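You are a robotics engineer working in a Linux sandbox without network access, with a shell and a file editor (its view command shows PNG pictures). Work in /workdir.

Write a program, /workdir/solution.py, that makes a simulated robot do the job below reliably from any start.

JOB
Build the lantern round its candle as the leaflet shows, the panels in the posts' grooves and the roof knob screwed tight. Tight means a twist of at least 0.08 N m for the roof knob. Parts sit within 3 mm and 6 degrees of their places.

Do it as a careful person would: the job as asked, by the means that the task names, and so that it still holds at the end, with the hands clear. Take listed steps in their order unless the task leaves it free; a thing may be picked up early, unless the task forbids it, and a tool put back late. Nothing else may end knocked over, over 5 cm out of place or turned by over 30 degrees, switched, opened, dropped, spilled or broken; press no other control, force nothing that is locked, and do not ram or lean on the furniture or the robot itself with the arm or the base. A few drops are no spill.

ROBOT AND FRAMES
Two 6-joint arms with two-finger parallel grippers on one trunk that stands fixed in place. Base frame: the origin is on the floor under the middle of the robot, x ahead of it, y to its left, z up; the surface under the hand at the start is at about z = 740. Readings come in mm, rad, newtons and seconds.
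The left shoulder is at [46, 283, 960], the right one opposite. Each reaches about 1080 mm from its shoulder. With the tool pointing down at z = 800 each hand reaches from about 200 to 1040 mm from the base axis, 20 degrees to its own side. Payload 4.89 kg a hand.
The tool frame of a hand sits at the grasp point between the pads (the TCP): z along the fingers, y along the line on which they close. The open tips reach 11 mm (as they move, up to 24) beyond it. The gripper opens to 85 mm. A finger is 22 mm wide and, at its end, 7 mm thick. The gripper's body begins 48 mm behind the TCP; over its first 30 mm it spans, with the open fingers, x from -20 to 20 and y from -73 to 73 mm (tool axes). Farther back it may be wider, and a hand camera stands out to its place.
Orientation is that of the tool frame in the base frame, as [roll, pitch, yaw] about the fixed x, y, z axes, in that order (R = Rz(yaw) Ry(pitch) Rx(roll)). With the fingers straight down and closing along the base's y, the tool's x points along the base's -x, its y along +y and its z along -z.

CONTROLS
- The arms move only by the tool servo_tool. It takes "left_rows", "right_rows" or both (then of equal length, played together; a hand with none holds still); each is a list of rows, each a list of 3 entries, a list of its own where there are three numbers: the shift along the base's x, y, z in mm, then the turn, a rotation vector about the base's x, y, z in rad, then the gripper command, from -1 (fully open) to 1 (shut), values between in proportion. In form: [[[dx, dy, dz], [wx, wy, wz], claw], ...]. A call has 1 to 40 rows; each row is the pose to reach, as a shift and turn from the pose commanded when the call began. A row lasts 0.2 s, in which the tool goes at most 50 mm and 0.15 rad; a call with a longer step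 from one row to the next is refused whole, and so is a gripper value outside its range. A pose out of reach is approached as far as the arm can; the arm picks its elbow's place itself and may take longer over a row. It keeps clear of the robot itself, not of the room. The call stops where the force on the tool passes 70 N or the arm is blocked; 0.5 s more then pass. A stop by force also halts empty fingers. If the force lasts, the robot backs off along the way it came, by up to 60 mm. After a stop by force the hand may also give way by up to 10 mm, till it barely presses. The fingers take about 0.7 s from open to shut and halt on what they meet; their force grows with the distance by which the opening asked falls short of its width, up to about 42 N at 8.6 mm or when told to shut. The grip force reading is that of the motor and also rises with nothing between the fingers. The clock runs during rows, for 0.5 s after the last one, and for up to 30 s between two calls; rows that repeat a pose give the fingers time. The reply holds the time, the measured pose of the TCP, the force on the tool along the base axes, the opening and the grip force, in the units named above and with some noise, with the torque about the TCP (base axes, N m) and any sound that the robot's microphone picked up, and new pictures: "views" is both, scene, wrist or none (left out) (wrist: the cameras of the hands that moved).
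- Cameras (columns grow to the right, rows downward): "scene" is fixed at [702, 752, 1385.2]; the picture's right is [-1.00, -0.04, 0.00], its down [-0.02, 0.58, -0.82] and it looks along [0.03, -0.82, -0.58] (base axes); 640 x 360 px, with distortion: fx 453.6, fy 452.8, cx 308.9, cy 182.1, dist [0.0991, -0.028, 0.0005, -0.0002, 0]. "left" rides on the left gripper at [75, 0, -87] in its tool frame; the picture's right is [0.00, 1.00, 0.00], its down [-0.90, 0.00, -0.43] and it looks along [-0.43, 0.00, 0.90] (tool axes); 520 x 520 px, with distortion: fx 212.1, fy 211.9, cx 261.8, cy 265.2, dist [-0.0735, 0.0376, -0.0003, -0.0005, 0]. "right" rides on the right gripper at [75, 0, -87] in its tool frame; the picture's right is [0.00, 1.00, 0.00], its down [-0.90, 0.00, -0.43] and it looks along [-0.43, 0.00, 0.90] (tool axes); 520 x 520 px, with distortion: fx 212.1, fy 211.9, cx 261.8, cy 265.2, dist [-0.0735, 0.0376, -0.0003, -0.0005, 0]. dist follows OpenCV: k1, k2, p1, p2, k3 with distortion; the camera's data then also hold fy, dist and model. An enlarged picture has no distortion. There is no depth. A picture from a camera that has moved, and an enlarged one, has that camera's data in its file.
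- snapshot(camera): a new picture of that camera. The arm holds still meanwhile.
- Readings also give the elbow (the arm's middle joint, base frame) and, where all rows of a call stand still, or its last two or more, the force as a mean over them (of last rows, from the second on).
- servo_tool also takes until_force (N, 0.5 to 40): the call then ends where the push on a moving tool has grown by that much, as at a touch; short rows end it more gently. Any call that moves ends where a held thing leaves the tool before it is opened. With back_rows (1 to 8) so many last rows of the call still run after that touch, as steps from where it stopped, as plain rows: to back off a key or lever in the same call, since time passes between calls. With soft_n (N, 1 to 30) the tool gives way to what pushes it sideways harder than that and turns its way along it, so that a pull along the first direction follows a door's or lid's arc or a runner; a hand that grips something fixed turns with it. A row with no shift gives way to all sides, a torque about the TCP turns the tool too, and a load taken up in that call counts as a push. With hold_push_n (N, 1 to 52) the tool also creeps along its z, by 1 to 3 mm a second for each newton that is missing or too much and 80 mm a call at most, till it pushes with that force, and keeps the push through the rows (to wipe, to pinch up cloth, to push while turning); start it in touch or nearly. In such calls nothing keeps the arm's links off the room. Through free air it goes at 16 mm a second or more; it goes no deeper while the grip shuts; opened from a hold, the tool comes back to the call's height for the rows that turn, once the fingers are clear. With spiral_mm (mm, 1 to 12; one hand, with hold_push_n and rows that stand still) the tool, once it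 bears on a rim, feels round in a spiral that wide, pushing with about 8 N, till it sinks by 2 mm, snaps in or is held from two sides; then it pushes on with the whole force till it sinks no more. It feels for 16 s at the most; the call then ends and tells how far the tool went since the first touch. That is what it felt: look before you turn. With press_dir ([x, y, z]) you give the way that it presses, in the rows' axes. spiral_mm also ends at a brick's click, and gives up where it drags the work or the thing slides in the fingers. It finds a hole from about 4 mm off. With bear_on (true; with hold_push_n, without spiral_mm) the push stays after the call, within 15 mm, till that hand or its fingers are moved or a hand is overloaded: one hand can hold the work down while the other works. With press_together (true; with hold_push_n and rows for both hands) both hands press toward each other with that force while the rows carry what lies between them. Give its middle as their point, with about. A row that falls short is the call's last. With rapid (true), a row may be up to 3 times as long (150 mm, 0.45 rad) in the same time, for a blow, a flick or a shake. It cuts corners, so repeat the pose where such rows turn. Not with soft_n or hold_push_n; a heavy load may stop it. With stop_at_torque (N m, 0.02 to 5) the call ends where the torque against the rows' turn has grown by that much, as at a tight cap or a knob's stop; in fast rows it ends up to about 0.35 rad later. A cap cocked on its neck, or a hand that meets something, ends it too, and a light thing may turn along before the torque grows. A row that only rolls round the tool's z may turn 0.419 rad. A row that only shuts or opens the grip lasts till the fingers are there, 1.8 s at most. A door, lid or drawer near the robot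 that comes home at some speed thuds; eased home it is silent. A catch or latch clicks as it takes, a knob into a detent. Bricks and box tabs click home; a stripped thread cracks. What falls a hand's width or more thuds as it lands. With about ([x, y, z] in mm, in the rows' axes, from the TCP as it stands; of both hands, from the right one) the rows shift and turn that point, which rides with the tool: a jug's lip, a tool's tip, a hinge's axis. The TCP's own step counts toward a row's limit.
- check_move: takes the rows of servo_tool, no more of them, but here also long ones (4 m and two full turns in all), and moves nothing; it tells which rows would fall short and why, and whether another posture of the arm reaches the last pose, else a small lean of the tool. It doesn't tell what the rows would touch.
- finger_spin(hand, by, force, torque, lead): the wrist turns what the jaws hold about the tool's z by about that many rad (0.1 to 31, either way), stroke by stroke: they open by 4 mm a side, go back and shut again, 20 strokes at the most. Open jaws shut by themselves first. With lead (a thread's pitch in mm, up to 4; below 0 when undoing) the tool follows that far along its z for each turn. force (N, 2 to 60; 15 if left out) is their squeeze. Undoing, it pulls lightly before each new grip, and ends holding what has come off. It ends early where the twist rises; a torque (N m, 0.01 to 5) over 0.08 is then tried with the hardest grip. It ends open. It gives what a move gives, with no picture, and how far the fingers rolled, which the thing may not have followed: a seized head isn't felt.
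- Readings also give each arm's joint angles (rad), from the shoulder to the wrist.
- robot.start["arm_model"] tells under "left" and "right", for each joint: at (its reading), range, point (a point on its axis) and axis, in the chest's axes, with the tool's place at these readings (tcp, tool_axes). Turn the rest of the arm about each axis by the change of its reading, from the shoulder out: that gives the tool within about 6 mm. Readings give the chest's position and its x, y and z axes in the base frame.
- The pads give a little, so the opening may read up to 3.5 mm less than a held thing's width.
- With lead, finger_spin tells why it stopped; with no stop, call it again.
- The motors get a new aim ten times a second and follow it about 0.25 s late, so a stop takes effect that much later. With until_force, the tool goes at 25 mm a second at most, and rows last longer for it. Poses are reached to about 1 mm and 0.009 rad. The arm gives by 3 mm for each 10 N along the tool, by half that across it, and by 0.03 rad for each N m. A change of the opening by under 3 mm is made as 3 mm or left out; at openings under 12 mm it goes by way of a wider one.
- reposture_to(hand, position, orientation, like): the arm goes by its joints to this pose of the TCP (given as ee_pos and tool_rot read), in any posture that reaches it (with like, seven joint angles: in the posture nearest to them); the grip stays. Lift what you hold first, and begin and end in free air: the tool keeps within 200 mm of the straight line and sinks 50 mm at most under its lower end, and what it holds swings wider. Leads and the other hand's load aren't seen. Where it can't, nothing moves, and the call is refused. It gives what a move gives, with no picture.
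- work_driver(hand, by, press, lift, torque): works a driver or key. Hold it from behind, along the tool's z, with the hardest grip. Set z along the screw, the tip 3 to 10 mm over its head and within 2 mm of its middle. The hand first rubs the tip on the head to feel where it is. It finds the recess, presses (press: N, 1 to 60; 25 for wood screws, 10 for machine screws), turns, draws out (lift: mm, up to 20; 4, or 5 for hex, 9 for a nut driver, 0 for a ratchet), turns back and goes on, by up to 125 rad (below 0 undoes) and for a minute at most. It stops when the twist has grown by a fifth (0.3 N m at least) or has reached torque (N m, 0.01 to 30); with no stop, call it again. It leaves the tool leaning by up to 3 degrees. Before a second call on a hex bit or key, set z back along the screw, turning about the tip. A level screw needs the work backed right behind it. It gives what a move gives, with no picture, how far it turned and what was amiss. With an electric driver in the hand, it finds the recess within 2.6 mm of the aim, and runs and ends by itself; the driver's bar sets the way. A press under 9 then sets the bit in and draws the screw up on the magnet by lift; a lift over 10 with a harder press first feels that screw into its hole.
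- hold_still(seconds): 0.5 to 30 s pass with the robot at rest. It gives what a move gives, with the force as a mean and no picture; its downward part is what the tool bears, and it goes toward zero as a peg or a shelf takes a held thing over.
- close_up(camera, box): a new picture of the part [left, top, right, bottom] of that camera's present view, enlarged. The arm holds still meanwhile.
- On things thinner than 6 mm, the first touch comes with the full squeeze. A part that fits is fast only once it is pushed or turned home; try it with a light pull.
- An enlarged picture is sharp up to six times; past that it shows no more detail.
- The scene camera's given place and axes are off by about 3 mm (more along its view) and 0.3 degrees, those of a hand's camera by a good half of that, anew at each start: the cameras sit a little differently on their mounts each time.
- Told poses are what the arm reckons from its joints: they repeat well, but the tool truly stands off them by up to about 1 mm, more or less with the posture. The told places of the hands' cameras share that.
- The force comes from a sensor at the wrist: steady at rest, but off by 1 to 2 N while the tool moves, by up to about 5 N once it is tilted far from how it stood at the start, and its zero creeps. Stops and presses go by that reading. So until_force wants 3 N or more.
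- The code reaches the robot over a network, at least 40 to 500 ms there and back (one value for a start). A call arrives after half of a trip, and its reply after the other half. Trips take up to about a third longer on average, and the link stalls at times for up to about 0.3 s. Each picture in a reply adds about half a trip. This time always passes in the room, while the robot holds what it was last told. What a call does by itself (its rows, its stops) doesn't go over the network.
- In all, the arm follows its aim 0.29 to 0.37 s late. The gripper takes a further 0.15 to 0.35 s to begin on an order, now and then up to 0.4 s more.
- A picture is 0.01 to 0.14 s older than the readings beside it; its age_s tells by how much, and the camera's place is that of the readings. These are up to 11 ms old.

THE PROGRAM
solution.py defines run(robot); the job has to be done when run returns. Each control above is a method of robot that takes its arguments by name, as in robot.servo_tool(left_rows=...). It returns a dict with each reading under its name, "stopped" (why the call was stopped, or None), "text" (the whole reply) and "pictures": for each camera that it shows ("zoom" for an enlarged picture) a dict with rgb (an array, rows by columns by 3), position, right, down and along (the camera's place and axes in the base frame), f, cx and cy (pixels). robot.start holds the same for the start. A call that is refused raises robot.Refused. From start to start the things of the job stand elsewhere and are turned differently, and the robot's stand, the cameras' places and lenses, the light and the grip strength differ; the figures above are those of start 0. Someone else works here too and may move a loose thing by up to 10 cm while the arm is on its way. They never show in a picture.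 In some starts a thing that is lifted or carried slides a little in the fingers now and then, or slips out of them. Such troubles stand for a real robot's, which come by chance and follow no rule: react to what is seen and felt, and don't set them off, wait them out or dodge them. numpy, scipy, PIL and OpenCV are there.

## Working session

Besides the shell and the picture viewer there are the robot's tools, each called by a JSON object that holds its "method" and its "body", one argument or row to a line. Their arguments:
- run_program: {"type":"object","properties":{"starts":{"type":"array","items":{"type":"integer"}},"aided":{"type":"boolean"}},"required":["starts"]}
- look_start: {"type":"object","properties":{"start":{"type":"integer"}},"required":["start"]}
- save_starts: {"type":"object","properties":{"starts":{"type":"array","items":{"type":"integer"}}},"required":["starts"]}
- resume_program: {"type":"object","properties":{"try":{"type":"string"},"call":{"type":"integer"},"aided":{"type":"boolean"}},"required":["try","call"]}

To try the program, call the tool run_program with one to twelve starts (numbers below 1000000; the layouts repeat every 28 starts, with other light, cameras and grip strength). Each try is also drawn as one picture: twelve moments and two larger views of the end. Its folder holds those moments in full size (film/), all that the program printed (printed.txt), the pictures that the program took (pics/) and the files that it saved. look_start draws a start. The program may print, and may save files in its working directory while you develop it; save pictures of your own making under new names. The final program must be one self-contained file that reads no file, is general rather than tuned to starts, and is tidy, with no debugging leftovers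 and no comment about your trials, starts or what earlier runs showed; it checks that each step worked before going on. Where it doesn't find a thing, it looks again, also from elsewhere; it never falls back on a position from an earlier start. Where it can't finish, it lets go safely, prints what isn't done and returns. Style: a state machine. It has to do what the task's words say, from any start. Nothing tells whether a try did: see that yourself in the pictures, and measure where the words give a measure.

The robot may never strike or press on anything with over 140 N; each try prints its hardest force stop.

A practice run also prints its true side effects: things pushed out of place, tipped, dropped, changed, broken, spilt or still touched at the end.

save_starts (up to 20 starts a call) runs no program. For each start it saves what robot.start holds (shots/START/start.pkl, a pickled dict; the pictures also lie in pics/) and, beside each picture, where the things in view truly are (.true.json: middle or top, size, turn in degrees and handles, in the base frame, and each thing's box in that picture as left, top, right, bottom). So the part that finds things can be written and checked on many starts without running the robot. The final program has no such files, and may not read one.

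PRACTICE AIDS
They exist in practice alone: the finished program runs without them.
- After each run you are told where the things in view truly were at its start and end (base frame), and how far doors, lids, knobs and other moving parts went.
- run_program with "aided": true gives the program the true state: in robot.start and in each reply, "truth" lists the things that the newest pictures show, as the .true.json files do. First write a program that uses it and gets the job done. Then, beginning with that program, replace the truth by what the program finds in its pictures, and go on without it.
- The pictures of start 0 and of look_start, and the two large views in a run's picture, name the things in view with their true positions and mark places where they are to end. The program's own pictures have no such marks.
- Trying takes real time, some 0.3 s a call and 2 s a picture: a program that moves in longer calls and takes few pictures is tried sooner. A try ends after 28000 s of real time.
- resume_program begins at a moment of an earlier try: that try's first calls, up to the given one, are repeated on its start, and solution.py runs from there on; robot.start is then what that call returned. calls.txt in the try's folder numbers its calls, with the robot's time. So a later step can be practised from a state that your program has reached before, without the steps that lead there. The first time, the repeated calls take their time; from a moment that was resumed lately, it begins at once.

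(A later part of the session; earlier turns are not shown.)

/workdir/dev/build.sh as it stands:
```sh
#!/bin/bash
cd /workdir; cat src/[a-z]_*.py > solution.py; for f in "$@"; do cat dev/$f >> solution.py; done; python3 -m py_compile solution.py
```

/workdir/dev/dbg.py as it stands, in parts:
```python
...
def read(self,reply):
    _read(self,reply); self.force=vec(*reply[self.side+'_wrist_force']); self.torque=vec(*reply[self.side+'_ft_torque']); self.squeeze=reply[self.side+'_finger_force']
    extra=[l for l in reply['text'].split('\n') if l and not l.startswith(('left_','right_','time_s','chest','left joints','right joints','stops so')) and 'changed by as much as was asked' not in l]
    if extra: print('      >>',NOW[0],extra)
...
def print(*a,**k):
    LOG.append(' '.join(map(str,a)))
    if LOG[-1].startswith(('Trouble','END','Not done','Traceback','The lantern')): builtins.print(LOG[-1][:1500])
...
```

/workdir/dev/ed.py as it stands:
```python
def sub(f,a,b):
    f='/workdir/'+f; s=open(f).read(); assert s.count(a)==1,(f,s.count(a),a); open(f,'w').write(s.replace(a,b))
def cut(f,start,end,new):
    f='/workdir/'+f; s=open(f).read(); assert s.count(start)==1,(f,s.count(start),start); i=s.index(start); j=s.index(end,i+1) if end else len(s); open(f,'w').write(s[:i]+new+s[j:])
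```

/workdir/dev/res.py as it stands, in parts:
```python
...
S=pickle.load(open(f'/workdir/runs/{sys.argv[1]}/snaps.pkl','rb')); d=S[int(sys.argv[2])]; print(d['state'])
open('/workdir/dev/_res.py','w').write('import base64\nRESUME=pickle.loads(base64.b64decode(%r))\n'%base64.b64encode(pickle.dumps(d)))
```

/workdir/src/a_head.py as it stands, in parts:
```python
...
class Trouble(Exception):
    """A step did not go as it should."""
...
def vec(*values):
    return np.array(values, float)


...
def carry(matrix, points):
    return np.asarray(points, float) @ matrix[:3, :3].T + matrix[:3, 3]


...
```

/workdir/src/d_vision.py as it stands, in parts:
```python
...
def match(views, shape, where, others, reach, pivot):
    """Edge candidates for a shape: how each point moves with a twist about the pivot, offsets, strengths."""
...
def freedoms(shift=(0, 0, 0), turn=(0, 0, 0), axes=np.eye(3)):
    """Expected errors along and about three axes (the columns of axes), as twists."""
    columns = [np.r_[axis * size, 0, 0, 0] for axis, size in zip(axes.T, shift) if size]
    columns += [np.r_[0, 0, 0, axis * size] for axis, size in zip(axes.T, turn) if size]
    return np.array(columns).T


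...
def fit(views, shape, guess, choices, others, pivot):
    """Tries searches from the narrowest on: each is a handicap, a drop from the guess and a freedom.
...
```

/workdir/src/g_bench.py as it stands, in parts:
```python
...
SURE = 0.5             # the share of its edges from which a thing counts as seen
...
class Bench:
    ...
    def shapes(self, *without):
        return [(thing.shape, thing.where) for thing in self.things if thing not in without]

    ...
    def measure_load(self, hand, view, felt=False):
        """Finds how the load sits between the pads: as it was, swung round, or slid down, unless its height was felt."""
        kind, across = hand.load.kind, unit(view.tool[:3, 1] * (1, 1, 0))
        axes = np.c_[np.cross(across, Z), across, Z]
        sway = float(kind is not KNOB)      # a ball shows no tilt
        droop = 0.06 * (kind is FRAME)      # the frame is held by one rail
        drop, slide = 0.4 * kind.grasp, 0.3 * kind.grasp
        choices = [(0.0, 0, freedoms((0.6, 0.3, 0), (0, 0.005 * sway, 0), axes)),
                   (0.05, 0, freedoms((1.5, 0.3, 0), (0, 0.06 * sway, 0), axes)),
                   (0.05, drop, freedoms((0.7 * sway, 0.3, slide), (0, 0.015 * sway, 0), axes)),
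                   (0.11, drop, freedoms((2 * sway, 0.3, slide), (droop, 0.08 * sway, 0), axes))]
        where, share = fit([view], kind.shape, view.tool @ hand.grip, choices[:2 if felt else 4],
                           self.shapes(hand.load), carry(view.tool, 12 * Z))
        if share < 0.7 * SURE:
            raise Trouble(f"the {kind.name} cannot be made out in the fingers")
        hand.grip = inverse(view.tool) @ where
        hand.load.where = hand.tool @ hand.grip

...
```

{"method": "run_program", "body": {
  "starts": [56,59,71,73,78,80,65,83],
  "aided": true
}}

```text
start 56: the program ran to its end; ended at 1204 s after 507 calls; force stops 0; side effects: none; picture: runs/022_start56/film.png
truly, at the start (base frame, mm): candle dish middle [868.0, -291.0, 757.0], turned -163.0 degrees; pillar candle middle [884.0, -463.0, 787.0], turned 74.0 degrees; corner post middle [852.0, 163.0, 823.0], turned -90.0 degrees; crossed panel middle [770.0, 300.0, 810.0], turned -90.0 degrees; corner post middle [852.0, 97.0, 823.0], turned -180.0 degrees; crossed panel middle [820.0, 300.0, 810.0], turned -90.0 degrees; corner post middle [918.0, 163.0, 823.0], turned 0.0 degrees; crossed panel middle [870.0, 300.0, 810.0], turned -90.0 degrees; corner post middle [918.0, 97.0, 823.0], turned -90.0 degrees; crossed panel middle [920.0, 300.0, 810.0], turned -90.0 degrees; top frame middle [718.0, 127.0, 758.0], turned -90.0 degrees; lantern roof middle [725.0, -255.0, 792.0], turned -90.0 degrees; cupola dome middle [925.0, -370.0, 756.0], turned -168.0 degrees; roof knob middle [818.0, -466.0, 762.0], turned -101.0 degrees
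truly, at the end (base frame, mm): candle dish middle [775.0, -65.0, 781.0], turned -165.0 degrees; pillar candle middle [775.0, -65.0, 816.0], turned 73.0 degrees; corner post middle [833.0, -7.0, 831.0], turned 179.0 degrees; crossed panel middle [717.0, -66.0, 836.0], turned 90.0 degrees; corner post middle [717.0, -123.0, 831.0], turned 0.0 degrees; crossed panel middle [775.0, -123.0, 836.0], turned -180.0 degrees; corner post middle [833.0, -123.0, 831.0], turned 90.0 degrees; crossed panel middle [775.0, -7.0, 836.0], turned -180.0 degrees; corner post middle [717.0, -7.0, 831.0], turned -90.0 degrees; crossed panel middle [833.0, -65.0, 836.0], turned -90.0 degrees; top frame middle [775.0, -65.0, 904.0], turned -90.0 degrees; lantern roof middle [775.0, -65.0, 948.0], turned -90.0 degrees; cupola dome middle [775.0, -65.0, 974.0], turned -147.0 degrees; roof knob middle [775.0, -65.0, 994.0], turned -140.0 degrees
The lantern is built and its knob is tight.
END 507 calls 165 pics t1204 r1598 built 15

start 59: the program ran to its end; ended at 1097 s after 503 calls; force stops 0; side effects: none; picture: runs/022_start59/film.png
truly, at the start (base frame, mm): candle dish middle [930.0, -165.0, 757.0], turned -90.0 degrees; pillar candle middle [930.0, -255.0, 787.0], turned -90.0 degrees; corner post middle [902.0, 213.0, 823.0], turned -90.0 degrees; crossed panel middle [820.0, 350.0, 810.0], turned -90.0 degrees; corner post middle [902.0, 147.0, 823.0], turned -180.0 degrees; crossed panel middle [870.0, 350.0, 810.0], turned -90.0 degrees; corner post middle [968.0, 213.0, 823.0], turned 0.0 degrees; crossed panel middle [920.0, 350.0, 810.0], turned -90.0 degrees; corner post middle [968.0, 147.0, 823.0], turned -90.0 degrees; crossed panel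 middle [970.0, 350.0, 810.0], turned -90.0 degrees; top frame middle [768.0, 177.0, 758.0], turned -90.0 degrees; lantern roof middle [775.0, -205.0, 792.0], turned -90.0 degrees; cupola dome middle [906.0, -351.0, 756.0], turned 81.0 degrees; roof knob middle [832.0, -426.0, 762.0], turned -154.0 degrees; lantern base middle [825.0, -15.0, 764.0], turned -90.0 degrees
truly, at the end (base frame, mm): candle dish middle [825.0, -15.0, 781.0], turned -11.0 degrees; pillar candle middle [825.0, -15.0, 816.0], turned -90.0 degrees; corner post middle [767.0, 43.0, 831.0], turned -90.0 degrees; crossed panel middle [883.0, -15.0, 836.0], turned -90.0 degrees; corner post middle [883.0, -73.0, 831.0], turned 90.0 degrees; crossed panel middle [825.0, -73.0, 836.0], turned -180.0 degrees; corner post middle [767.0, -73.0, 831.0], turned 0.0 degrees; crossed panel middle [824.0, 43.0, 836.0], turned -180.0 degrees; corner post middle [883.0, 43.0, 831.0], turned -179.0 degrees; crossed panel middle [767.0, -15.0, 836.0], turned -90.0 degrees; top frame middle [825.0, -15.0, 904.0], turned -90.0 degrees; lantern roof middle [824.0, -15.0, 948.0], turned -89.0 degrees; cupola dome middle [824.0, -15.0, 974.0], turned 82.0 degrees; roof knob middle [824.0, -15.0, 994.0], turned 152.0 degrees
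The lantern is built and its knob is tight.
END 503 calls 163 pics t1097 r1535 built 15

start 71: the program ran to its end; ended at 1110 s after 512 calls; force stops 0; side effects: none; picture: runs/022_start71/film.png
truly, at the start (base frame, mm): candle dish middle [676.0, -26.0, 757.0], turned -162.0 degrees; pillar candle middle [900.0, -273.0, 787.0], turned -76.0 degrees; corner post middle [902.0, 213.0, 823.0], turned -90.0 degrees; crossed panel middle [820.0, 350.0, 810.0], turned -90.0 degrees; corner post middle [902.0, 147.0, 823.0], turned -180.0 degrees; crossed panel middle [870.0, 350.0, 810.0], turned -90.0 degrees; corner post middle [968.0, 213.0, 823.0], turned 0.0 degrees; crossed panel middle [920.0, 350.0, 810.0], turned -90.0 degrees; corner post middle [968.0, 147.0, 823.0], turned -90.0 degrees; crossed panel middle [970.0, 350.0, 810.0], turned -90.0 degrees; top frame middle [768.0, 177.0, 758.0], turned -90.0 degrees; lantern roof middle [775.0, -205.0, 792.0], turned -90.0 degrees; cupola dome middle [959.0, -371.0, 756.0], turned 34.0 degrees; roof knob middle [878.0, -396.0, 762.0], turned -114.0 degrees
truly, at the end (base frame, mm): candle dish middle [825.0, -15.0, 781.0], turned -164.0 degrees; pillar candle middle [825.0, -15.0, 816.0], turned -79.0 degrees; corner post middle [767.0, 43.0, 831.0], turned -90.0 degrees; crossed panel middle [883.0, -15.0, 836.0], turned -90.0 degrees; corner post middle [883.0, -73.0, 831.0], turned 90.0 degrees; crossed panel middle [825.0, 43.0, 836.0], turned -180.0 degrees; corner post middle [767.0, -73.0, 831.0], turned 1.0 degrees; crossed panel middle [767.0, -16.0, 836.0], turned 90.0 degrees; corner post middle [883.0, 43.0, 831.0], turned -179.0 degrees; crossed panel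 middle [825.0, -73.0, 836.0], turned 0.0 degrees; top frame middle [825.0, -15.0, 904.0], turned -90.0 degrees; lantern roof middle [825.0, -15.0, 948.0], turned -89.0 degrees; cupola dome middle [824.0, -16.0, 974.0], turned 35.0 degrees; roof knob middle [825.0, -15.0, 994.0], turned -170.0 degrees
The lantern is built and its knob is tight.
END 512 calls 166 pics t1110 r1532 built 15

start 73: the program ran to its end; ended at 1200 s after 522 calls; force stops 0; side effects: none; picture: runs/022_start73/film.png
truly, at the start (base frame, mm): candle dish middle [916.0, -184.0, 757.0], turned -175.0 degrees; pillar candle middle [926.0, -264.0, 787.0], turned -6.0 degrees; corner post middle [852.0, 263.0, 823.0], turned -90.0 degrees; crossed panel middle [770.0, 400.0, 810.0], turned -90.0 degrees; corner post middle [852.0, 197.0, 823.0], turned -180.0 degrees; crossed panel middle [820.0, 400.0, 810.0], turned -90.0 degrees; corner post middle [918.0, 263.0, 823.0], turned 0.0 degrees; crossed panel middle [870.0, 400.0, 810.0], turned -90.0 degrees; corner post middle [918.0, 197.0, 823.0], turned -90.0 degrees; crossed panel middle [920.0, 400.0, 810.0], turned -90.0 degrees; top frame middle [718.0, 227.0, 758.0], turned -90.0 degrees; lantern roof middle [725.0, -155.0, 792.0], turned -90.0 degrees; cupola dome middle [889.0, -375.0, 756.0], turned -62.0 degrees; roof knob middle [739.0, -292.0, 762.0], turned 85.0 degrees; lantern base middle [775.0, 35.0, 764.0], turned -90.0 degrees
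truly, at the end (base frame, mm): candle dish middle [775.0, 35.0, 781.0], turned -95.0 degrees; pillar candle middle [775.0, 36.0, 816.0], turned -6.0 degrees; corner post middle [833.0, 93.0, 831.0], turned -180.0 degrees; crossed panel middle [717.0, 35.0, 836.0], turned 90.0 degrees; corner post middle [833.0, -23.0, 831.0], turned 89.0 degrees; crossed panel middle [775.0, -23.0, 836.0], turned -180.0 degrees; corner post middle [717.0, -23.0, 831.0], turned 0.0 degrees; crossed panel middle [775.0, 93.0, 836.0], turned -180.0 degrees; corner post middle [717.0, 93.0, 831.0], turned -90.0 degrees; crossed panel middle [833.0, 35.0, 836.0], turned 90.0 degrees; top frame middle [775.0, 35.0, 904.0], turned -90.0 degrees; lantern roof middle [775.0, 34.0, 948.0], turned -90.0 degrees; cupola dome middle [775.0, 35.0, 974.0], turned -41.0 degrees; roof knob middle [775.0, 34.0, 994.0], turned 44.0 degrees
The lantern is built and its knob is tight.
END 522 calls 174 pics t1200 r1600 built 15

start 78: the program ran to its end; ended at 1037 s after 508 calls; force stops 0; side effects: none; picture: runs/022_start78/film.png
truly, at the start (base frame, mm): candle dish middle [873.0, -234.0, 757.0], turned -134.0 degrees; pillar candle middle [886.0, -321.0, 787.0], turned -21.0 degrees; corner post middle [852.0, 213.0, 823.0], turned -90.0 degrees; crossed panel middle [770.0, 350.0, 810.0], turned -90.0 degrees; corner post middle [852.0, 147.0, 823.0], turned -180.0 degrees; crossed panel middle [820.0, 350.0, 810.0], turned -90.0 degrees; corner post middle [918.0, 213.0, 823.0], turned 0.0 degrees; crossed panel middle [870.0, 350.0, 810.0], turned -90.0 degrees; corner post middle [918.0, 147.0, 823.0], turned -90.0 degrees; crossed panel middle [920.0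, 350.0, 810.0], turned -90.0 degrees; top frame middle [718.0, 177.0, 758.0], turned -90.0 degrees; lantern roof middle [725.0, -205.0, 792.0], turned -90.0 degrees; cupola dome middle [721.0, -411.0, 756.0], turned -109.0 degrees; roof knob middle [890.0, -400.0, 762.0], turned 170.0 degrees; lantern work board middle [785.0, -15.0, 754.0], turned -90.0 degrees; lantern base middle [775.0, -15.0, 764.0], turned -90.0 degrees
truly, at the end (base frame, mm): candle dish middle [775.0, -14.0, 781.0], turned -54.0 degrees; pillar candle middle [775.0, -14.0, 816.0], turned -21.0 degrees; corner post middle [717.0, -73.0, 831.0], turned 0.0 degrees; crossed panel middle [775.0, -73.0, 836.0], turned -180.0 degrees; corner post middle [833.0, 43.0, 831.0], turned 180.0 degrees; crossed panel middle [717.0, -15.0, 836.0], turned 90.0 degrees; corner post middle [833.0, -73.0, 831.0], turned 90.0 degrees; crossed panel middle [775.0, 43.0, 836.0], turned -180.0 degrees; corner post middle [717.0, 43.0, 831.0], turned -90.0 degrees; crossed panel middle [833.0, -14.0, 836.0], turned 90.0 degrees; top frame middle [775.0, -15.0, 904.0], turned -90.0 degrees; lantern roof middle [775.0, -15.0, 948.0], turned -89.0 degrees; cupola dome middle [775.0, -15.0, 974.0], turned -89.0 degrees; roof knob middle [775.0, -15.0, 994.0], turned 128.0 degrees
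The lantern is built and its knob is tight.
END 508 calls 165 pics t1037 r1438 built 15

start 80: the program ran to its end; ended at 1110 s after 517 calls; force stops 0; side effects: none; picture: runs/022_start80/film.png
truly, at the start (base frame, mm): candle dish middle [880.0, -315.0, 757.0], turned -90.0 degrees; pillar candle middle [846.0, -421.0, 787.0], turned 152.0 degrees; corner post middle [852.0, 63.0, 823.0], turned -90.0 degrees; crossed panel middle [770.0, 200.0, 810.0], turned -90.0 degrees; corner post middle [852.0, -3.0, 823.0], turned -180.0 degrees; crossed panel middle [820.0, 200.0, 810.0], turned -90.0 degrees; corner post middle [918.0, 63.0, 823.0], turned 0.0 degrees; crossed panel middle [870.0, 200.0, 810.0], turned -90.0 degrees; corner post middle [918.0, -3.0, 823.0], turned -90.0 degrees; crossed panel middle [920.0, 200.0, 810.0], turned -90.0 degrees; top frame middle [718.0, 27.0, 758.0], turned -90.0 degrees; lantern roof middle [723.0, -400.0, 792.0], turned -91.0 degrees; cupola dome middle [905.0, -523.0, 756.0], turned -60.0 degrees; roof knob middle [739.0, -576.0, 762.0], turned -154.0 degrees; lantern work board middle [785.0, -165.0, 754.0], turned -90.0 degrees; lantern base middle [775.0, -165.0, 764.0], turned -90.0 degrees
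truly, at the end (base frame, mm): candle dish middle [775.0, -165.0, 781.0], turned -90.0 degrees; pillar candle middle [775.0, -165.0, 816.0], turned 152.0 degrees; corner post middle [833.0, -107.0, 831.0], turned -179.0 degrees; crossed panel middle [833.0, -165.0, 836.0], turned -90.0 degrees; corner post middle [833.0, -223.0, 831.0], turned 90.0 degrees; crossed panel middle [776.0, -223.0, 836.0], turned -180.0 degrees; corner post middle [717.0, -107.0, 831.0], turned -90.0 degrees; crossed panel middle [717.0, -165.0, 836.0], turned -90.0 degrees; corner post middle [717.0, -223.0, 831.0], turned 0.0 degrees; crossed panel middle [775.0, -107.0, 836.0], turned 0.0 degrees; top frame middle [775.0, -165.0, 904.0], turned -90.0 degrees; lantern roof middle [775.0, -164.0, 948.0], turned -89.0 degrees; cupola dome middle [775.0, -164.0, 974.0], turned -20.0 degrees; roof knob middle [775.0, -164.0, 994.0], turned 171.0 degrees
The lantern is built and its knob is tight.
END 517 calls 169 pics t1110 r1548 built 15

start 65: the program ran to its end; ended at 1203 s after 561 calls; force stops 0; side effects: none; picture: runs/022_start65/film.png
truly, at the start (base frame, mm): candle dish middle [880.0, -215.0, 757.0], turned -90.0 degrees; pillar candle middle [798.0, -479.0, 787.0], turned 115.0 degrees; corner post middle [852.0, 163.0, 823.0], turned -90.0 degrees; crossed panel middle [770.0, 300.0, 810.0], turned -90.0 degrees; corner post middle [852.0, 97.0, 823.0], turned -180.0 degrees; crossed panel middle [820.0, 300.0, 810.0], turned -90.0 degrees; corner post middle [918.0, 163.0, 823.0], turned 0.0 degrees; crossed panel middle [870.0, 300.0, 810.0], turned -90.0 degrees; corner post middle [918.0, 97.0, 823.0], turned -90.0 degrees; crossed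 panel middle [920.0, 300.0, 810.0], turned -90.0 degrees; top frame middle [718.0, 127.0, 758.0], turned -90.0 degrees; lantern roof middle [725.0, -255.0, 792.0], turned -90.0 degrees; cupola dome middle [880.0, -427.0, 756.0], turned -94.0 degrees; roof knob middle [739.0, -362.0, 762.0], turned -25.0 degrees; lantern base middle [775.0, -65.0, 764.0], turned -90.0 degrees; lantern work board middle [785.0, -65.0, 754.0], turned -90.0 degrees
truly, at the end (base frame, mm): candle dish middle [775.0, -65.0, 781.0], turned -90.0 degrees; pillar candle middle [775.0, -65.0, 816.0], turned 116.0 degrees; corner post middle [717.0, -123.0, 831.0], turned 0.0 degrees; crossed panel middle [717.0, -65.0, 836.0], turned 90.0 degrees; corner post middle [717.0, -7.0, 831.0], turned -90.0 degrees; crossed panel middle [775.0, -123.0, 836.0], turned -180.0 degrees; corner post middle [833.0, -123.0, 831.0], turned 90.0 degrees; crossed panel middle [775.0, -7.0, 836.0], turned -180.0 degrees; corner post middle [833.0, -7.0, 831.0], turned -179.0 degrees; crossed panel middle [833.0, -65.0, 836.0], turned -90.0 degrees; top frame middle [775.0, -65.0, 904.0], turned -90.0 degrees; lantern roof middle [774.0, -65.0, 948.0], turned -89.0 degrees; cupola dome middle [775.0, -65.0, 974.0], turned -91.0 degrees; roof knob middle [774.0, -65.0, 994.0], turned -58.0 degrees
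Trouble: the dome has left the fingers
The lantern is built and its knob is tight.
END 561 calls 184 pics t1203 r1640 built 15

start 83: the program ran to its end; ended at 1054 s after 532 calls; force stops 0; side effects: none; picture: runs/022_start83/film.png
truly, at the start (base frame, mm): candle dish middle [880.0, -215.0, 757.0], turned -90.0 degrees; pillar candle middle [944.0, -341.0, 787.0], turned -137.0 degrees; corner post middle [852.0, 163.0, 823.0], turned -90.0 degrees; crossed panel middle [770.0, 300.0, 810.0], turned -90.0 degrees; corner post middle [852.0, 97.0, 823.0], turned -180.0 degrees; crossed panel middle [820.0, 300.0, 810.0], turned -90.0 degrees; corner post middle [918.0, 163.0, 823.0], turned 0.0 degrees; crossed panel middle [870.0, 300.0, 810.0], turned -90.0 degrees; corner post middle [918.0, 97.0, 823.0], turned -90.0 degrees; crossed panel middle [920.0, 300.0, 810.0], turned -90.0 degrees; top frame middle [718.0, 127.0, 758.0], turned -90.0 degrees; lantern roof middle [725.0, -255.0, 792.0], turned -90.0 degrees; cupola dome middle [836.0, -426.0, 756.0], turned 79.0 degrees; roof knob middle [764.0, -360.0, 762.0], turned 156.0 degrees; lantern base middle [775.0, -65.0, 764.0], turned -90.0 degrees; lantern work board middle [785.0, -65.0, 754.0], turned -90.0 degrees
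truly, at the end (base frame, mm): candle dish middle [775.0, -65.0, 781.0], turned -90.0 degrees; pillar candle middle [775.0, -64.0, 816.0], turned -136.0 degrees; corner post middle [833.0, -7.0, 831.0], turned -180.0 degrees; crossed panel middle [833.0, -65.0, 836.0], turned 90.0 degrees; corner post middle [833.0, -123.0, 831.0], turned 91.0 degrees; crossed panel middle [776.0, -123.0, 836.0], turned -180.0 degrees; corner post middle [717.0, -123.0, 831.0], turned 0.0 degrees; crossed panel middle [717.0, -64.0, 836.0], turned 90.0 degrees; corner post middle [717.0, -7.0, 831.0], turned -90.0 degrees; crossed panel middle [775.0, -7.0, 836.0], turned -180.0 degrees; top frame middle [775.0, -65.0, 904.0], turned -90.0 degrees; lantern roof middle [775.0, -64.0, 948.0], turned -89.0 degrees; cupola dome middle [774.0, -64.0, 974.0], turned 111.0 degrees; roof knob middle [775.0, -64.0, 994.0], turned 118.0 degrees
The lantern is built and its knob is tight.
END 532 calls 179 pics t1054 r1498 built 15
```

```bash
cd /workdir; cat > dev/st4.py <<'E'
import sys,re,glob,numpy as np
for run in sorted(sum([glob.glob('/workdir/runs/'+a) for a in sys.argv[1:]],[])):
    L=open(run+'/log.txt').read().split('\n'); st=None; out=[]; cur=None; fits={}
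    def close():
        for (n,s),g in fits.items():
            k=int(np.argmax([x[0]-h for x,h in zip(g,(0,.05,.05,.11))]))
            if k or g[k][0]<.7: cur.append(f'<{s[0]}{n}:c{k} {g[0][0]:.2f}>{g[k][0]:.2f} r{np.linalg.norm(g[k][1]):.0f}>')
        fits.clear()
    for l in L:
        if l.startswith('===='): name=l.split()[1]; cur=['|'+name[:3]]; out.append(cur); first=None
        if l.startswith('['):
            if cur: close()
            st=l.split()[-1]; first=None
            if st in('recover','put_back'): cur.append(st.upper())
        m=re.match(r'    v(\d+) (\S+) (\S+) n(\d) d\[(.*?)\] r\[(.*?)\]',l)
        if m and cur and m[2].startswith(name) and st in('pick','bring','sound','enter','lower') and not (m[2]=='top' and name!='top'):
            first=first or m[1]
            if st!='pick' or m[1]!=first: fits.setdefault((m[1],st),[]).append((float(m[3]),np.array(m[6].split(),float)))
        m=re.match(r' +feel (\S+) (\S)\S+ rel \[(.*?)\]',l)
        if m:
            close(); z=float(m[3].split()[2]); depth={'pos':18,'pan':122,'kno':3.6}.get(name[:3],0)
            if st=='sound' and m[2]=='S' and abs(z-depth)>1.0: cur.append(f'snd{z-depth:.1f}')
            if st=='enter' and m[2]=='S' and z>2.2: cur.append(f'P{z:.0f}')
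            if st=='lower' and m[2]=='S' and abs(z)>1.2: cur.append(f'L{z:.1f}')
    print(run[-11:],' '.join(' '.join(c) for c in out if len(c)>1))
E
python3 dev/st4.py '022*'
```

```text
022_start56 |dis <b035:c2 0.57>0.96 r0> |can <p042:c2 0.72>0.90 r1> |pos <b051:c2 0.73>0.89 r0> |pos <b060:c2 0.89>0.96 r0> P16 |pos <b070:c2 0.78>0.92 r0> |pan <e128:c1 0.71>0.82 r2> <e129:c1 0.71>0.93 r2>
022_start59 |can <p041:c2 0.87>0.96 r1> |pos <b068:c2 0.86>0.96 r1> |pan <p097:c2 0.86>0.92 r0> |kno <b158:c2 0.68>0.81 r0>
022_start65 |dis <p033:c2 0.87>0.93 r0> P3 |can <b043:c2 0.68>0.94 r1> |pos <p059:c2 0.72>0.92 r1> PUT_BACK |pos <b070:c2 0.83>0.91 r0> |pos <p078:c2 0.88>0.94 r0> |pan <p096:c2 0.75>0.83 r0> <b097:c3 0.70>0.88 r4> |pan snd3.0 |top <p144:c2 0.85>0.93 r0> |dom RECOVER
022_start71 |dis P5 <e038:c1 0.78>0.97 r4> |can <p044:c2 0.39>0.94 r1> |pan snd2.7 |top <b137:c2 0.52>0.98 r0> |kno <b161:c0 0.67>0.67 r0>
022_start73 |can <p045:c2 0.76>0.90 r1> |pos P16 <e066:c0 0.69>0.69 r0> |pos <p078:c2 0.87>0.95 r0> |pan <e126:c1 0.81>0.92 r0>
022_start78 |can <b043:c1 0.86>0.92 r1> <e044:c2 0.81>0.91 r0> |pos <b069:c2 0.88>0.94 r0> |pan <e113:c1 0.73>0.80 r1> <e114:c1 0.78>0.85 r2> |pan <e128:c0 0.69>0.69 r1>
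022_start80 |can <p043:c2 0.86>0.94 r1> |pos <b071:c2 0.88>0.94 r0> P16 |pos P17 |pan <p115:c2 0.66>0.74 r0> <e119:c0 0.66>0.66 r0> |top <p139:c2 0.87>0.98 r0>
022_start83 |can <p041:c1 0.84>0.91 r0> <b042:c2 0.83>0.89 r1> |pos P17 P17 P17 |pos <b077:c2 0.72>0.82 r0> |roo <p150:c2 0.76>0.82 r0>
```

```bash
cd /workdir; show(){ awk -v a="v$2 " -v n=$3 'index($0,a)&&!s{s=1} s&&n-->0' runs/$1/log.txt | grep -v '>>' | grep -v 'TRUE [^p]' | cut -c1-175; echo; }; show 022_start56 125 42; show 022_start78 111 36; show 022_start65 096 30
```

```text
    v125 panel 0.93 n3 d[0.02 0.01 0.  ] r[-0.1 -0.  -0. ] at [715.71  -7.51 910.17] y-89.9 t[0.1 0. ]
    v125 panel 0.93 n3 d[0.02 0.01 0.  ] r[-0.1 -0.   0. ] at [715.71  -7.51 910.17] y-89.9 t[0.1 0. ]
        TRUE panel [717.0, -6.0, 968.0] yaw 90.0 tilt 0 | off [1.1 1.5 0.3] -0.1 mine tilt 0.1
[372 t761 r957] enter
      feel 2.3 free rel [  0.22   0.61 129.02] y-0.2 t[ 4.4 -0.2] F[-0.3  0.6  0.2] T[-0.07 -0.04  0.03]
      feel 0.1 free rel [ -0.28   0.51 128.82] y-0.2 t[ 4.4 -0.2] F[ 0.   0.6 -0.3] T[-0.06  0.    0.02]
    v126 panel 0.86 n3 d[ 0.01  0.04 -0.  ] r[ 0.3 -0.  -0. ] at [716.39 -64.86 907.84] y-90.2 t[-0.2 -4.6]
    v126 panel 0.86 n3 d[ 0.01  0.03 -0.  ] r[ 0.3 -0.  -0. ] at [716.39 -64.83 907.84] y-90.2 t[-0.2 -4.7]
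    v126 lantern 0.88 n3 d[-0.03 -0.06  0.  ] r[ 0.   0.  -0.1] at [774.08 -66.22 749.  ] y0.2 t[0. 0.]
        TRUE panel [717.0, -69.0, 965.0] yaw 90.0 tilt 4 | off [ 0.8  0.6 -0.2] 0.2 mine tilt 4.7
      feel 9.5 free rel [ -0.11  -0.19 119.66] y-0.0 t[ 4.7 -0.2] F[-0.2  0.2  0.4] T[ 0.   -0.05  0.03]
    v127 panel 0.81 n3 d[ 0.05  0.06 -0.  ] r[ 0.4 -0.  -0. ] at [716.06 -65.54 898.99] y-90.2 t[-0.2 -5. ]
    v127 panel 0.84 n3 d[ 0.03 -1.6   0.  ] r[ 1.6 -0.  -0. ] at [716.05 -65.12 899.19] y-90.2 t[-0.2 -6.2]
    v127 lantern 0.84 n3 d[ 0.17 -0.12  0.  ] r[0. 0. 0.] at [774.25 -66.34 749.  ] y0.2 t[0. 0.]
        TRUE panel [717.0, -70.0, 956.0] yaw 90.0 tilt 4 | off [ 1.3  0.4 -0.1] 0.1 mine tilt 5.1
    v128 panel 0.71 n3 d[-0.  -0.2  0. ] r[-0.4  0.  -0. ] at [716.26 -67.17 900.  ] y-90.2 t[ 0.1 -3.9]
    v128 panel 0.82 n3 d[-0.04 -2.05  0.  ] r[ 1.9 -0.   0. ] at [716.23 -65.13 900.34] y-90.2 t[ 0.  -6.1]
    v128 lantern 0.83 n3 d[-0.02  0.14  0.  ] r[ 0.  0. -0.] at [774.23 -66.2  749.  ] y0.2 t[0. 0.]
        TRUE panel [717.0, -70.0, 957.0] yaw 90.0 tilt 4 | off [ 0.8  1.1 -0.6] 0.2 mine tilt 6.1
      feel 0.2 free rel [  0.02  -0.51 121.15] y-0.1 t[4.9 0.1] F[ 0.8  0.6 -0.1] T[-0.06  0.08  0.05]
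      feel 0.4 free rel [  0.19   0.29 120.87] y-0.1 t[5.  0.1] F[ 0.3  0.4 -0.1] T[-0.04  0.02  0.03]
      feel 9.5 free rel [  0.52   0.19 111.45] y-0.1 t[4.9 0. ] F[0.6 0.5 0. ] T[-0.04  0.07  0.03]
    v129 panel 0.71 n3 d[-0.01 -0.31  0.  ] r[ 0.7 -0.  -0. ] at [716.21 -65.83 890.33] y-90.2 t[ 0.  -5.5]
    v129 panel 0.93 n3 d[0.01 1.87 0.  ] r[-2.4  0.   0. ] at [716.2  -69.01 890.07] y-90.2 t[ 0.  -2.4]
    v129 lantern 0.75 n3 d[-0.32  0.06  0.  ] r[ 0.  0. -0.] at [773.91 -66.17 749.  ] y0.2 t[0. 0.]
    v129 lantern 0.75 n3 d[-0.32  0.06  0.  ] r[ 0.  0. -0.] at [773.91 -66.17 749.  ] y0.2 t[0. 0.]
        TRUE panel [717.0, -70.0, 947.0] yaw 90.0 tilt 2 | off [ 0.7  1.4 -0.6] 0.2 mine tilt 2.5
[385 t785 r1000] lower
      feel 105.0 free rel [-0.1   0.14  6.17] y-0.1 t[-0.3  0.2] F[-0.1 -0.1  0.6] T[ 0.04 -0.05  0.04]
      feel 12.7 STOP rel [-0.02  0.47  0.47] y-0.1 t[-0.1  0.1] F[0.3 0.  1.5] T[ 0.09 -0.06 -0.01]
[389 t800 r1027] release
    v130 panel 0.84 n3 d[ 0.39 -0.38 -0.  ] r[0. 0. 0.] at [716.13 -66.25 779.  ] y-90.1 t[0. 0.]
    v130 panel 0.84 n3 d[ 0.39 -0.38 -0.  ] r[0. 0. 0.] at [716.13 -66.25 779.  ] y-90.1 t[0. 0.]
        TRUE panel [717.0, -65.0, 836.0] yaw 90.0 tilt 0 | off [ 0.9  1.3 -0.5] 0.1 mine tilt 0.0
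[392 t804 r1031] choose
[392 t804 r1031] choose
==================== top frame left [715.4 186.6 776.3] yaw 0 lean 10 -> [772.   -4.7 922.3] yaw -0 lean 10
[392 t804 r1031] view_seat
    v131 lantern 0.83 n3 d[ 0.43 -0.35  0.  ] r[ 0.  0. -0.] at [774.34 -66.52 749.  ] y0.1 t[0. 0.]
    v131 post 0.95 n3 d[ 0.12 -0.16  0.  ] r[ 0.   0.  -0.4] at [ 716.22 -124.37  761.  ] y0.2 t[0. 0.]
    v131 post 0.91 n3 d[ 0.03 -0.07  0.  ] r[ 0.   0.  -2.2] at [ 832.2 -124.2  761. ] y88.5 t[0. 0.]

    v111 panel 0.91 n3 d[ 0.02 -0.14  0.  ] r[-0.  0. -0.] at [774.88  44.33 941.14] y-179.6 t[-0.1 -0.1]
    v111 panel 0.91 n3 d[ 0.02 -0.14  0.  ] r[-0.  0.  0.] at [774.87  44.33 941.14] y-179.6 t[-0.  -0.1]
    v111 panel 0.91 n4 d[-0.07 -0.14 10.59] r[-0.  0. -0.] at [774.74  44.33 941.33] y-179.6 t[-0.  -0.1]
    v111 lantern 0.92 n3 d[-0.76 -0.16  0.  ] r[0.  0.  0.1] at [773.98 -13.97 749.  ] y0.0 t[0. 0.]
        TRUE panel [775.0, 44.0, 999.0] yaw -180.0 tilt 0 | off [ 0.4 -0.   0.4] -0.3 mine tilt 0.1
[324 t542 r692] sound
      feel 35.1 free rel [ 57.86  -0.23 127.04] y-0.0 t[-0.   0.1] F[ 0.2 -0.6  0.5] T[0.09 0.02 0.01]
      feel 22.0 STOP rel [ 57.56  -0.32 122.04] y-0.0 t[-0.   0.1] F[ 0.2 -0.6  1.3] T[0.11 0.06 0.02]
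    v112 panel 0.90 n3 d[ 0.52  0.01 -0.  ] r[-0.   0.3 -0. ] at [716.55  43.72 909.76] y-179.6 t[ 0.3 -0.1]
    v112 panel 0.89 n3 d[0.59 0.01 0.  ] r[-0.   0.4 -0. ] at [716.5   43.72 909.76] y-179.6 t[ 0.4 -0.1]
        TRUE panel [717.0, 43.0, 967.0] yaw -180.0 tilt 0 | off [ 0.3 -0.6 -0.3] -0.3 mine tilt 0.4
[329 t552 r706] enter
      feel 2.2 free rel [  0.32  -0.17 128.84] y-0.0 t[-4.4 -0.1] F[ 0.  -1.1  0.3] T[ 0.15 -0.01 -0.01]
      feel 0.0 free rel [  0.42  -0.17 129.04] y-0.0 t[-4.4 -0.1] F[-0.2 -1.1  0.4] T[ 0.14 -0.02 -0.02]
    v113 panel 0.73 n3 d[-0.32 -0.02  0.  ] r[-0.   0.2  0. ] at [773.12  43.93 908.16] y-179.7 t[4.5 0.2]
    v113 panel 0.80 n3 d[ 1.36 -0.03 -0.  ] r[-0.   1.3 -0. ] at [772.74  43.91 908.33] y-179.7 t[5.6 0.2]
    v113 lantern 0.94 n3 d[-0.01 -0.08  0.  ] r[0. 0. 0.] at [773.98 -14.05 749.  ] y0.0 t[0. 0.]
        TRUE panel [778.0, 43.0, 966.0] yaw -180.0 tilt 4 | off [-0.4 -1.1  0.5] -0.3 mine tilt 5.7
      feel 9.5 free rel [  0.43   0.44 119.45] y0.0 t[-4.8  0.3] F[ 0.2 -0.6  0.6] T[0.1  0.02 0.01]
    v114 panel 0.78 n3 d[0.05 0.01 0.  ] r[-0.   0.2 -0. ] at [773.48  43.26 898.56] y-179.7 t[ 4.9 -0.2]
    v114 panel 0.85 n3 d[-1.9 -0.   0. ] r[ 0.  -1.7 -0. ] at [774.84  43.26 898.4 ] y-179.6 t[ 3.  -0.2]
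    v114 lantern 0.94 n3 d[0.04 0.04 0.  ] r[ 0.  0. -0.] at [774.02 -14.01 749.  ] y0.0 t[0. 0.]
        TRUE panel [778.0, 42.0, 956.0] yaw -180.0 tilt 3 | off [ 0.1 -1.   0.2] -0.3 mine tilt 3.1
    v115 panel 0.78 n3 d[-0.01  0.    0.  ] r[ 0. -0. -0.] at [774.68  43.4  900.  ] y-179.7 t[4.3 0.3]
    v115 panel 0.81 n3 d[-0.01  0.01  0.  ] r[ 0. -0.  0.] at [774.62  43.4  900.  ] y-179.7 t[4.3 0.3]
    v115 lantern 0.94 n3 d[0.21 0.13 0.  ] r[ 0.  0. -0.] at [774.19 -13.88 749.  ] y0.0 t[0. 0.]
        TRUE panel [779.0, 43.0, 957.0] yaw -180.0 tilt 4 | off [ 0.  -0.6 -0.4] -0.2 mine tilt 4.3
      feel 9.5 free rel [ -0.33   0.35 111.81] y-0.0 t[-4.3 -0.2] F[ 0.  -0.6  0.4] T[0.09 0.   0.  ]
    v116 panel 0.77 n3 d[ 0.11 -0.01  0.  ] r[-0.   0.1 -0. ] at [774.73  43.16 890.9 ] y-179.7 t[4.4 0.3]
    v116 panel 0.82 n3 d[ 1.67 -0.01  0.  ] r[-0.   1.5  0. ] at [773.92  43.15 891.1 ] y-179.7 t[5.8 0.3]
    v116 lantern 0.94 n3 d[-0.   -0.21  0.  ] r[ 0.  0. -0.] at [774.19 -14.1  749.  ] y0.0 t[0. 0.]
        TRUE panel [779.0, 43.0, 948.0] yaw -180.0 tilt 4 | off [-0.1 -0.6 -0.2] -0.2 mine tilt 4.5
[342 t571 r738] lower
      feel 0.4 free rel [ -0.18   0.04 110.96] y0.1 t[ 0.2 -0.2] F[ 0.2 -0.6  0. ] T[0.1  0.04 0.  ]
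      feel 105.0 free rel [0.05 0.24 5.96] y0.1 t[ 0.1 -0.2] F[ 0.1 -0.9  0.3] T[0.13 0.01 0.  ]
      feel 12.5 STOP rel [ 0.15  0.14 -0.04] y0.1 t[ 0.1 -0.2] F[ 0.6 -0.6  0.6] T[0.09 0.1  0.  ]

    v096 panel 0.75 n3 d[ 0.02 -0.24 -0.  ] r[ 0.2 -0.   0. ] at [920.63 298.56 780.49] y89.9 t[-0.  -0.1]
    v096 panel 0.79 n3 d[0.02 1.85 0.  ] r[-1.2  0.  -0. ] at [920.64 298.19 780.52] y89.9 t[-0.   1.2]
    v096 panel 0.83 n4 d[ 0.02  0.25 10.89] r[ 0. -0.  0.] at [920.64 298.82 780.98] y89.9 t[-0.  0.]
    v096 panel 0.83 n4 d[ 0.02  0.26 10.89] r[ 0. -0.  0.] at [920.64 298.82 780.98] y89.9 t[-0.  0.]
        TRUE panel [920.0, 300.0, 838.0] yaw -90.0 tilt 0 | off [-0.6  1.3 -0.6] 0.2 mine tilt 0.1
[270 t468 r593] bring
    v097 panel 0.70 n3 d[0.11 0.34 0.  ] r[-0.5 -0.  -0. ] at [832.81 -67.37 941.04] y90.4 t[0.1 0.4]
    v097 panel 0.76 n3 d[ 0.03  3.03 -0.  ] r[-4.7 -0.  -0. ] at [832.78 -72.26 941.36] y90.4 t[0.1 4.5]
    v097 panel 0.79 n4 d[ 0.11 -1.31 12.85] r[-1. -0.  0.] at [832.82 -69.86 943.5 ] y90.4 t[0.1 0.8]
    v097 panel 0.88 n4 d[0.07 0.14 7.29] r[-3.6 -0.   0. ] at [832.82 -73.26 938.12] y90.4 t[0.1 3.5]
    v097 lantern 0.83 n3 d[-0.28  0.33  0.  ] r[ 0.  0. -0.] at [774.82 -65.8  749.  ] y-0.0 t[0. 0.]
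        TRUE panel [833.0, -68.0, 996.0] yaw -90.0 tilt 3 | off [0.1 1.7 0.6] -0.4 mine tilt 3.5
[273 t475 r601] sound
      feel 35.1 free rel [ 57.61   0.34 126.91] y0.1 t[-0.1 -0.1] F[ 0.1 -1.5 -0.7] T[ 0.16 -0.01  0.01]
      feel 22.0 STOP rel [ 58.01   0.54 121.91] y0.1 t[-0.1 -0.1] F[ 0.4 -1.2 -0.4] T[ 0.12  0.03 -0.02]
    v098 panel 0.91 n3 d[0.02 0.06 0.  ] r[0. 0. 0.] at [832.17  -8.33 909.42] y90.3 t[ 0.1 -0.1]
    v098 panel 0.91 n3 d[ 0.02 -0.84  0.  ] r[0.6 0.  0. ] at [832.16  -8.19 909.43] y90.4 t[ 0.1 -0.6]
        TRUE panel [832.0, -7.0, 967.0] yaw -90.0 tilt 0 | off [-0.2  1.4  0. ] -0.2 mine tilt 0.2
[278 t485 r609] enter
      feel 1.8 free rel [ -0.11  -0.15 129.13] y-0.2 t[-4.2  0.2] F[ 0.2 -1.2 -0.9] T[ 0.13  0.02 -0.01]
      feel 0.2 free rel [ -0.25  -0.35 129.22] y-0.2 t[-4.1  0.2] F[ 0.3 -0.7 -0.6] T[ 0.08  0.02 -0.01]
    v099 panel 0.88 n3 d[0.01 0.02 0.  ] r[ 0. -0. -0.] at [832.5  -66.53 908.14] y89.9 t[-0.1 -4.2]
    v099 panel 0.88 n3 d[0.01 0.02 0.  ] r[ 0. -0. -0.] at [832.5  -66.53 908.14] y89.9 t[-0.1 -4.2]
    v099 lantern 0.82 n3 d[-0.13 -0.14  0.  ] r[ 0.  0. -0.] at [774.7 -65.9 749. ] y-0.1 t[0. 0.]
        TRUE panel [832.0, -69.0, 966.0] yaw -90.0 tilt 5 | off [-0.6  1.6  0.5] 0.1 mine tilt 4.2
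      feel 0.1 free rel [ -0.12  -0.31 129.18] y-0.2 t[-4.2  0.2] F[ 0.4 -1.  -0.8] T[ 0.11  0.04 -0.02]
      feel 9.5 free rel [  0.78  -0.41 119.28] y-0.2 t[-4.2  0.2] F[ 0.6 -1.1  0.3] T[ 0.2   0.06 -0.02]
    v100 panel 0.82 n3 d[0.01 0.23 0.  ] r[ 0.2 -0.  -0. ] at [833.05 -64.77 898.25] y89.9 t[-0.2 -4.3]
    v100 panel 0.82 n3 d[-0.07  0.21  0.  ] r[ 0.2 -0.  -0. ] at [832.98 -64.78 898.25] y89.9 t[-0.2 -4.4]
    v100 lantern 0.83 n3 d[0.32 0.05 0.  ] r[0. 0. 0.] at [775.02 -65.86 749.  ] y-0.1 t[0. 0.]
```

```bash
cd /workdir; python3 - <<'E'
import sys; sys.path.insert(0,'/workdir/dev')
from ed import *
cut('src/g_bench.py','        drop, slide = 0.4 * kind.grasp','        if share < 0.7 * SURE:\n            raise Trouble(f"the {kind.name} cannot','''        drop, slide = vec(0.4, 0.3) * kind.grasp * (not felt)
        choices = [(0.0, 0, freedoms((0.6, 0.3, 0), (0, 0.005 * sway, 0), axes)),
                   (0.05, 0, freedoms((0.4 if sway else 1.5, 0.3, 0), (0, 0.06 * sway, 0), axes)),
                   (0.05, drop, freedoms((0.7 * sway, 0.3, slide), (0, 0.015 * sway, 0), axes)),
                   (0.12, drop, freedoms((2 * sway, 0.3, slide), (droop, 0.08 * sway, 0), axes))]
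        where, share = fit([view], kind.shape, view.tool @ hand.grip, choices, self.shapes(hand.load),
                           carry(view.tool, 12 * Z))
''')
sub('dev/st4.py','(0,.05,.05,.11)','(0,.05,.05,.12)')
E
grep -n -B12 -A12 "has left" runs/022_start65/log.txt | cut -c1-200 | tail -32; for f in runs/01[6789]*/log.txt; do grep -B6 "has left" $f | grep -E "left the tool|has left|>>" | cut -c1-220; done; dev/build.sh dbg.py
```

```text
779-==================== dome right [ 879.7 -427.2  771.4] yaw -20 lean 0 -> [774.5 -65.  989.4] yaw 0 lean 0
780-[471 t862 r1159] view_seat
781-    v156 lantern 0.80 n3 d[-0.21 -0.03  0.  ] r[0. 0. 0.] at [774.05 -64.95 749.  ] y0.1 t[0. 0.]
782-    v156 roof 0.78 n3 d[-0.04  0.01  0.  ] r[ 0.  0. -0.] at [774.23 -65.05 905.  ] y0.1 t[0. 0.]
783-[474 t866 r1165] sight
784-    v157 dome 0.95 n2 d[-0.29  0.51  0.  ] r[0. 0. 0.] at [ 879.38 -426.71  749.  ] y-20.0 t[0. 0.]
785-[477 t872 r1174] pick
786-    v159 dome 0.97 n2 d[ 0.32 -0.01  0.  ] r[0. 0. 0.] at [ 879.7  -426.72  749.  ] y-20.0 t[0. 0.]
787-    v160 dome 0.98 n3 d[ 0.18  0.22 -0.  ] r[-0.1 -0.3 -0. ] at [ 879.86 -426.7   762.7 ] y-19.9 t[-0.3 -0.2]
788-        TRUE dome [880.0, -427.0, 770.0] yaw -94.0 tilt 0 | off [ 0.2 -0.3  0.3] 0.0 mine tilt 0.4
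789-[485 t884 r1187] bring
790-      >> 886.4 ['stopped in row 5 (right hand): the held thing left the tool; the commanded pose is now the measured one']
791:Trouble: the dome has left the fingers
792-[486 t886 r1190] recover
793-[486 t886 r1190] release
794-[488 t890 r1193] survey
795-        TRUE dome [873.0, -400.0, 756.0] yaw -92.0 tilt 0 | off [  7.1 -21.    0. ] 0.0 mine tilt 0.0
796-    v162 lantern 0.85 n3 d[ 0.03 -0.16  0.  ] r[0.  0.  0.1] at [774.09 -65.11 749.  ] y0.2 t[0. 0.]
797-    v161 dome 1.00 n2 d[0. 0. 0.] r[0. 0. 0.] at [904.14  32.55 749.  ] y0.0 t[0. 0.]
798-    v161 dome 0.00 n2 d[0. 0. 0.] r[0. 0. 0.] at [ 904.14 -163.45  749.  ] y0.0 t[0. 0.]
799-    v161 dome 0.00 n2 d[0. 0. 0.] r[0. 0. 0.] at [ 904.14 -119.45  749.  ] y0.0 t[0. 0.]
800-    v161 dome 0.00 n2 d[0. 0. 0.] r[0. 0. 0.] at [ 874.14 -163.45  749.  ] y0.0 t[0. 0.]
801-    v161 dome 0.55 n2 d[-3.73 -0.39  0.  ] r[0. 0. 0.] at [900.4   46.16 749.  ] y0.0 t[0. 0.]
802-        TRUE candle [775.0, -65.0, 816.0] yaw 116.0 tilt 0 | off [ 1.6  0.5 -1. ] 0.0 mine tilt 0.0
803-        TRUE panel [717.0, -64.0, 836.0] yaw 90.0 tilt 0 | off [ 1.1  1.5 -0.5] -0.2 mine tilt 0.0
      >> 768.5 ['heard: thud', 'stopped in row 8 (right hand): the held thing left the tool; the commanded pose is now the measured one']
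Trouble: the dome has left the fingers
      >> 718.0 ['stopped in row 5 (right hand): the held thing left the tool; the commanded pose is now the measured one']
Trouble: the roof has left the fingers
      >> 181.2 ['stopped in row 2 (right hand): the held thing left the tool; the commanded pose is now the measured one']
Trouble: the dish has left the fingers
      >> 894.0 ['heard: thud', 'stopped in row 12 (left hand): the held thing left the tool; the commanded pose is now the measured one']
Trouble: the roof has left the fingers
      >> 1000.5 ['stopped in row 4 (right hand): the held thing left the tool; the commanded pose is now the measured one']
Trouble: the dome has left the fingers
      >> 691.4 ['stopped in row 4 (left hand): the held thing left the tool; the commanded pose is now the measured one']
Trouble: the roof has left the fingers
      >> 788.6 ['heard: thud', 'stopped in row 7 (right hand): the held thing left the tool; the commanded pose is now the measured one']
Trouble: the dome has left the fingers
```

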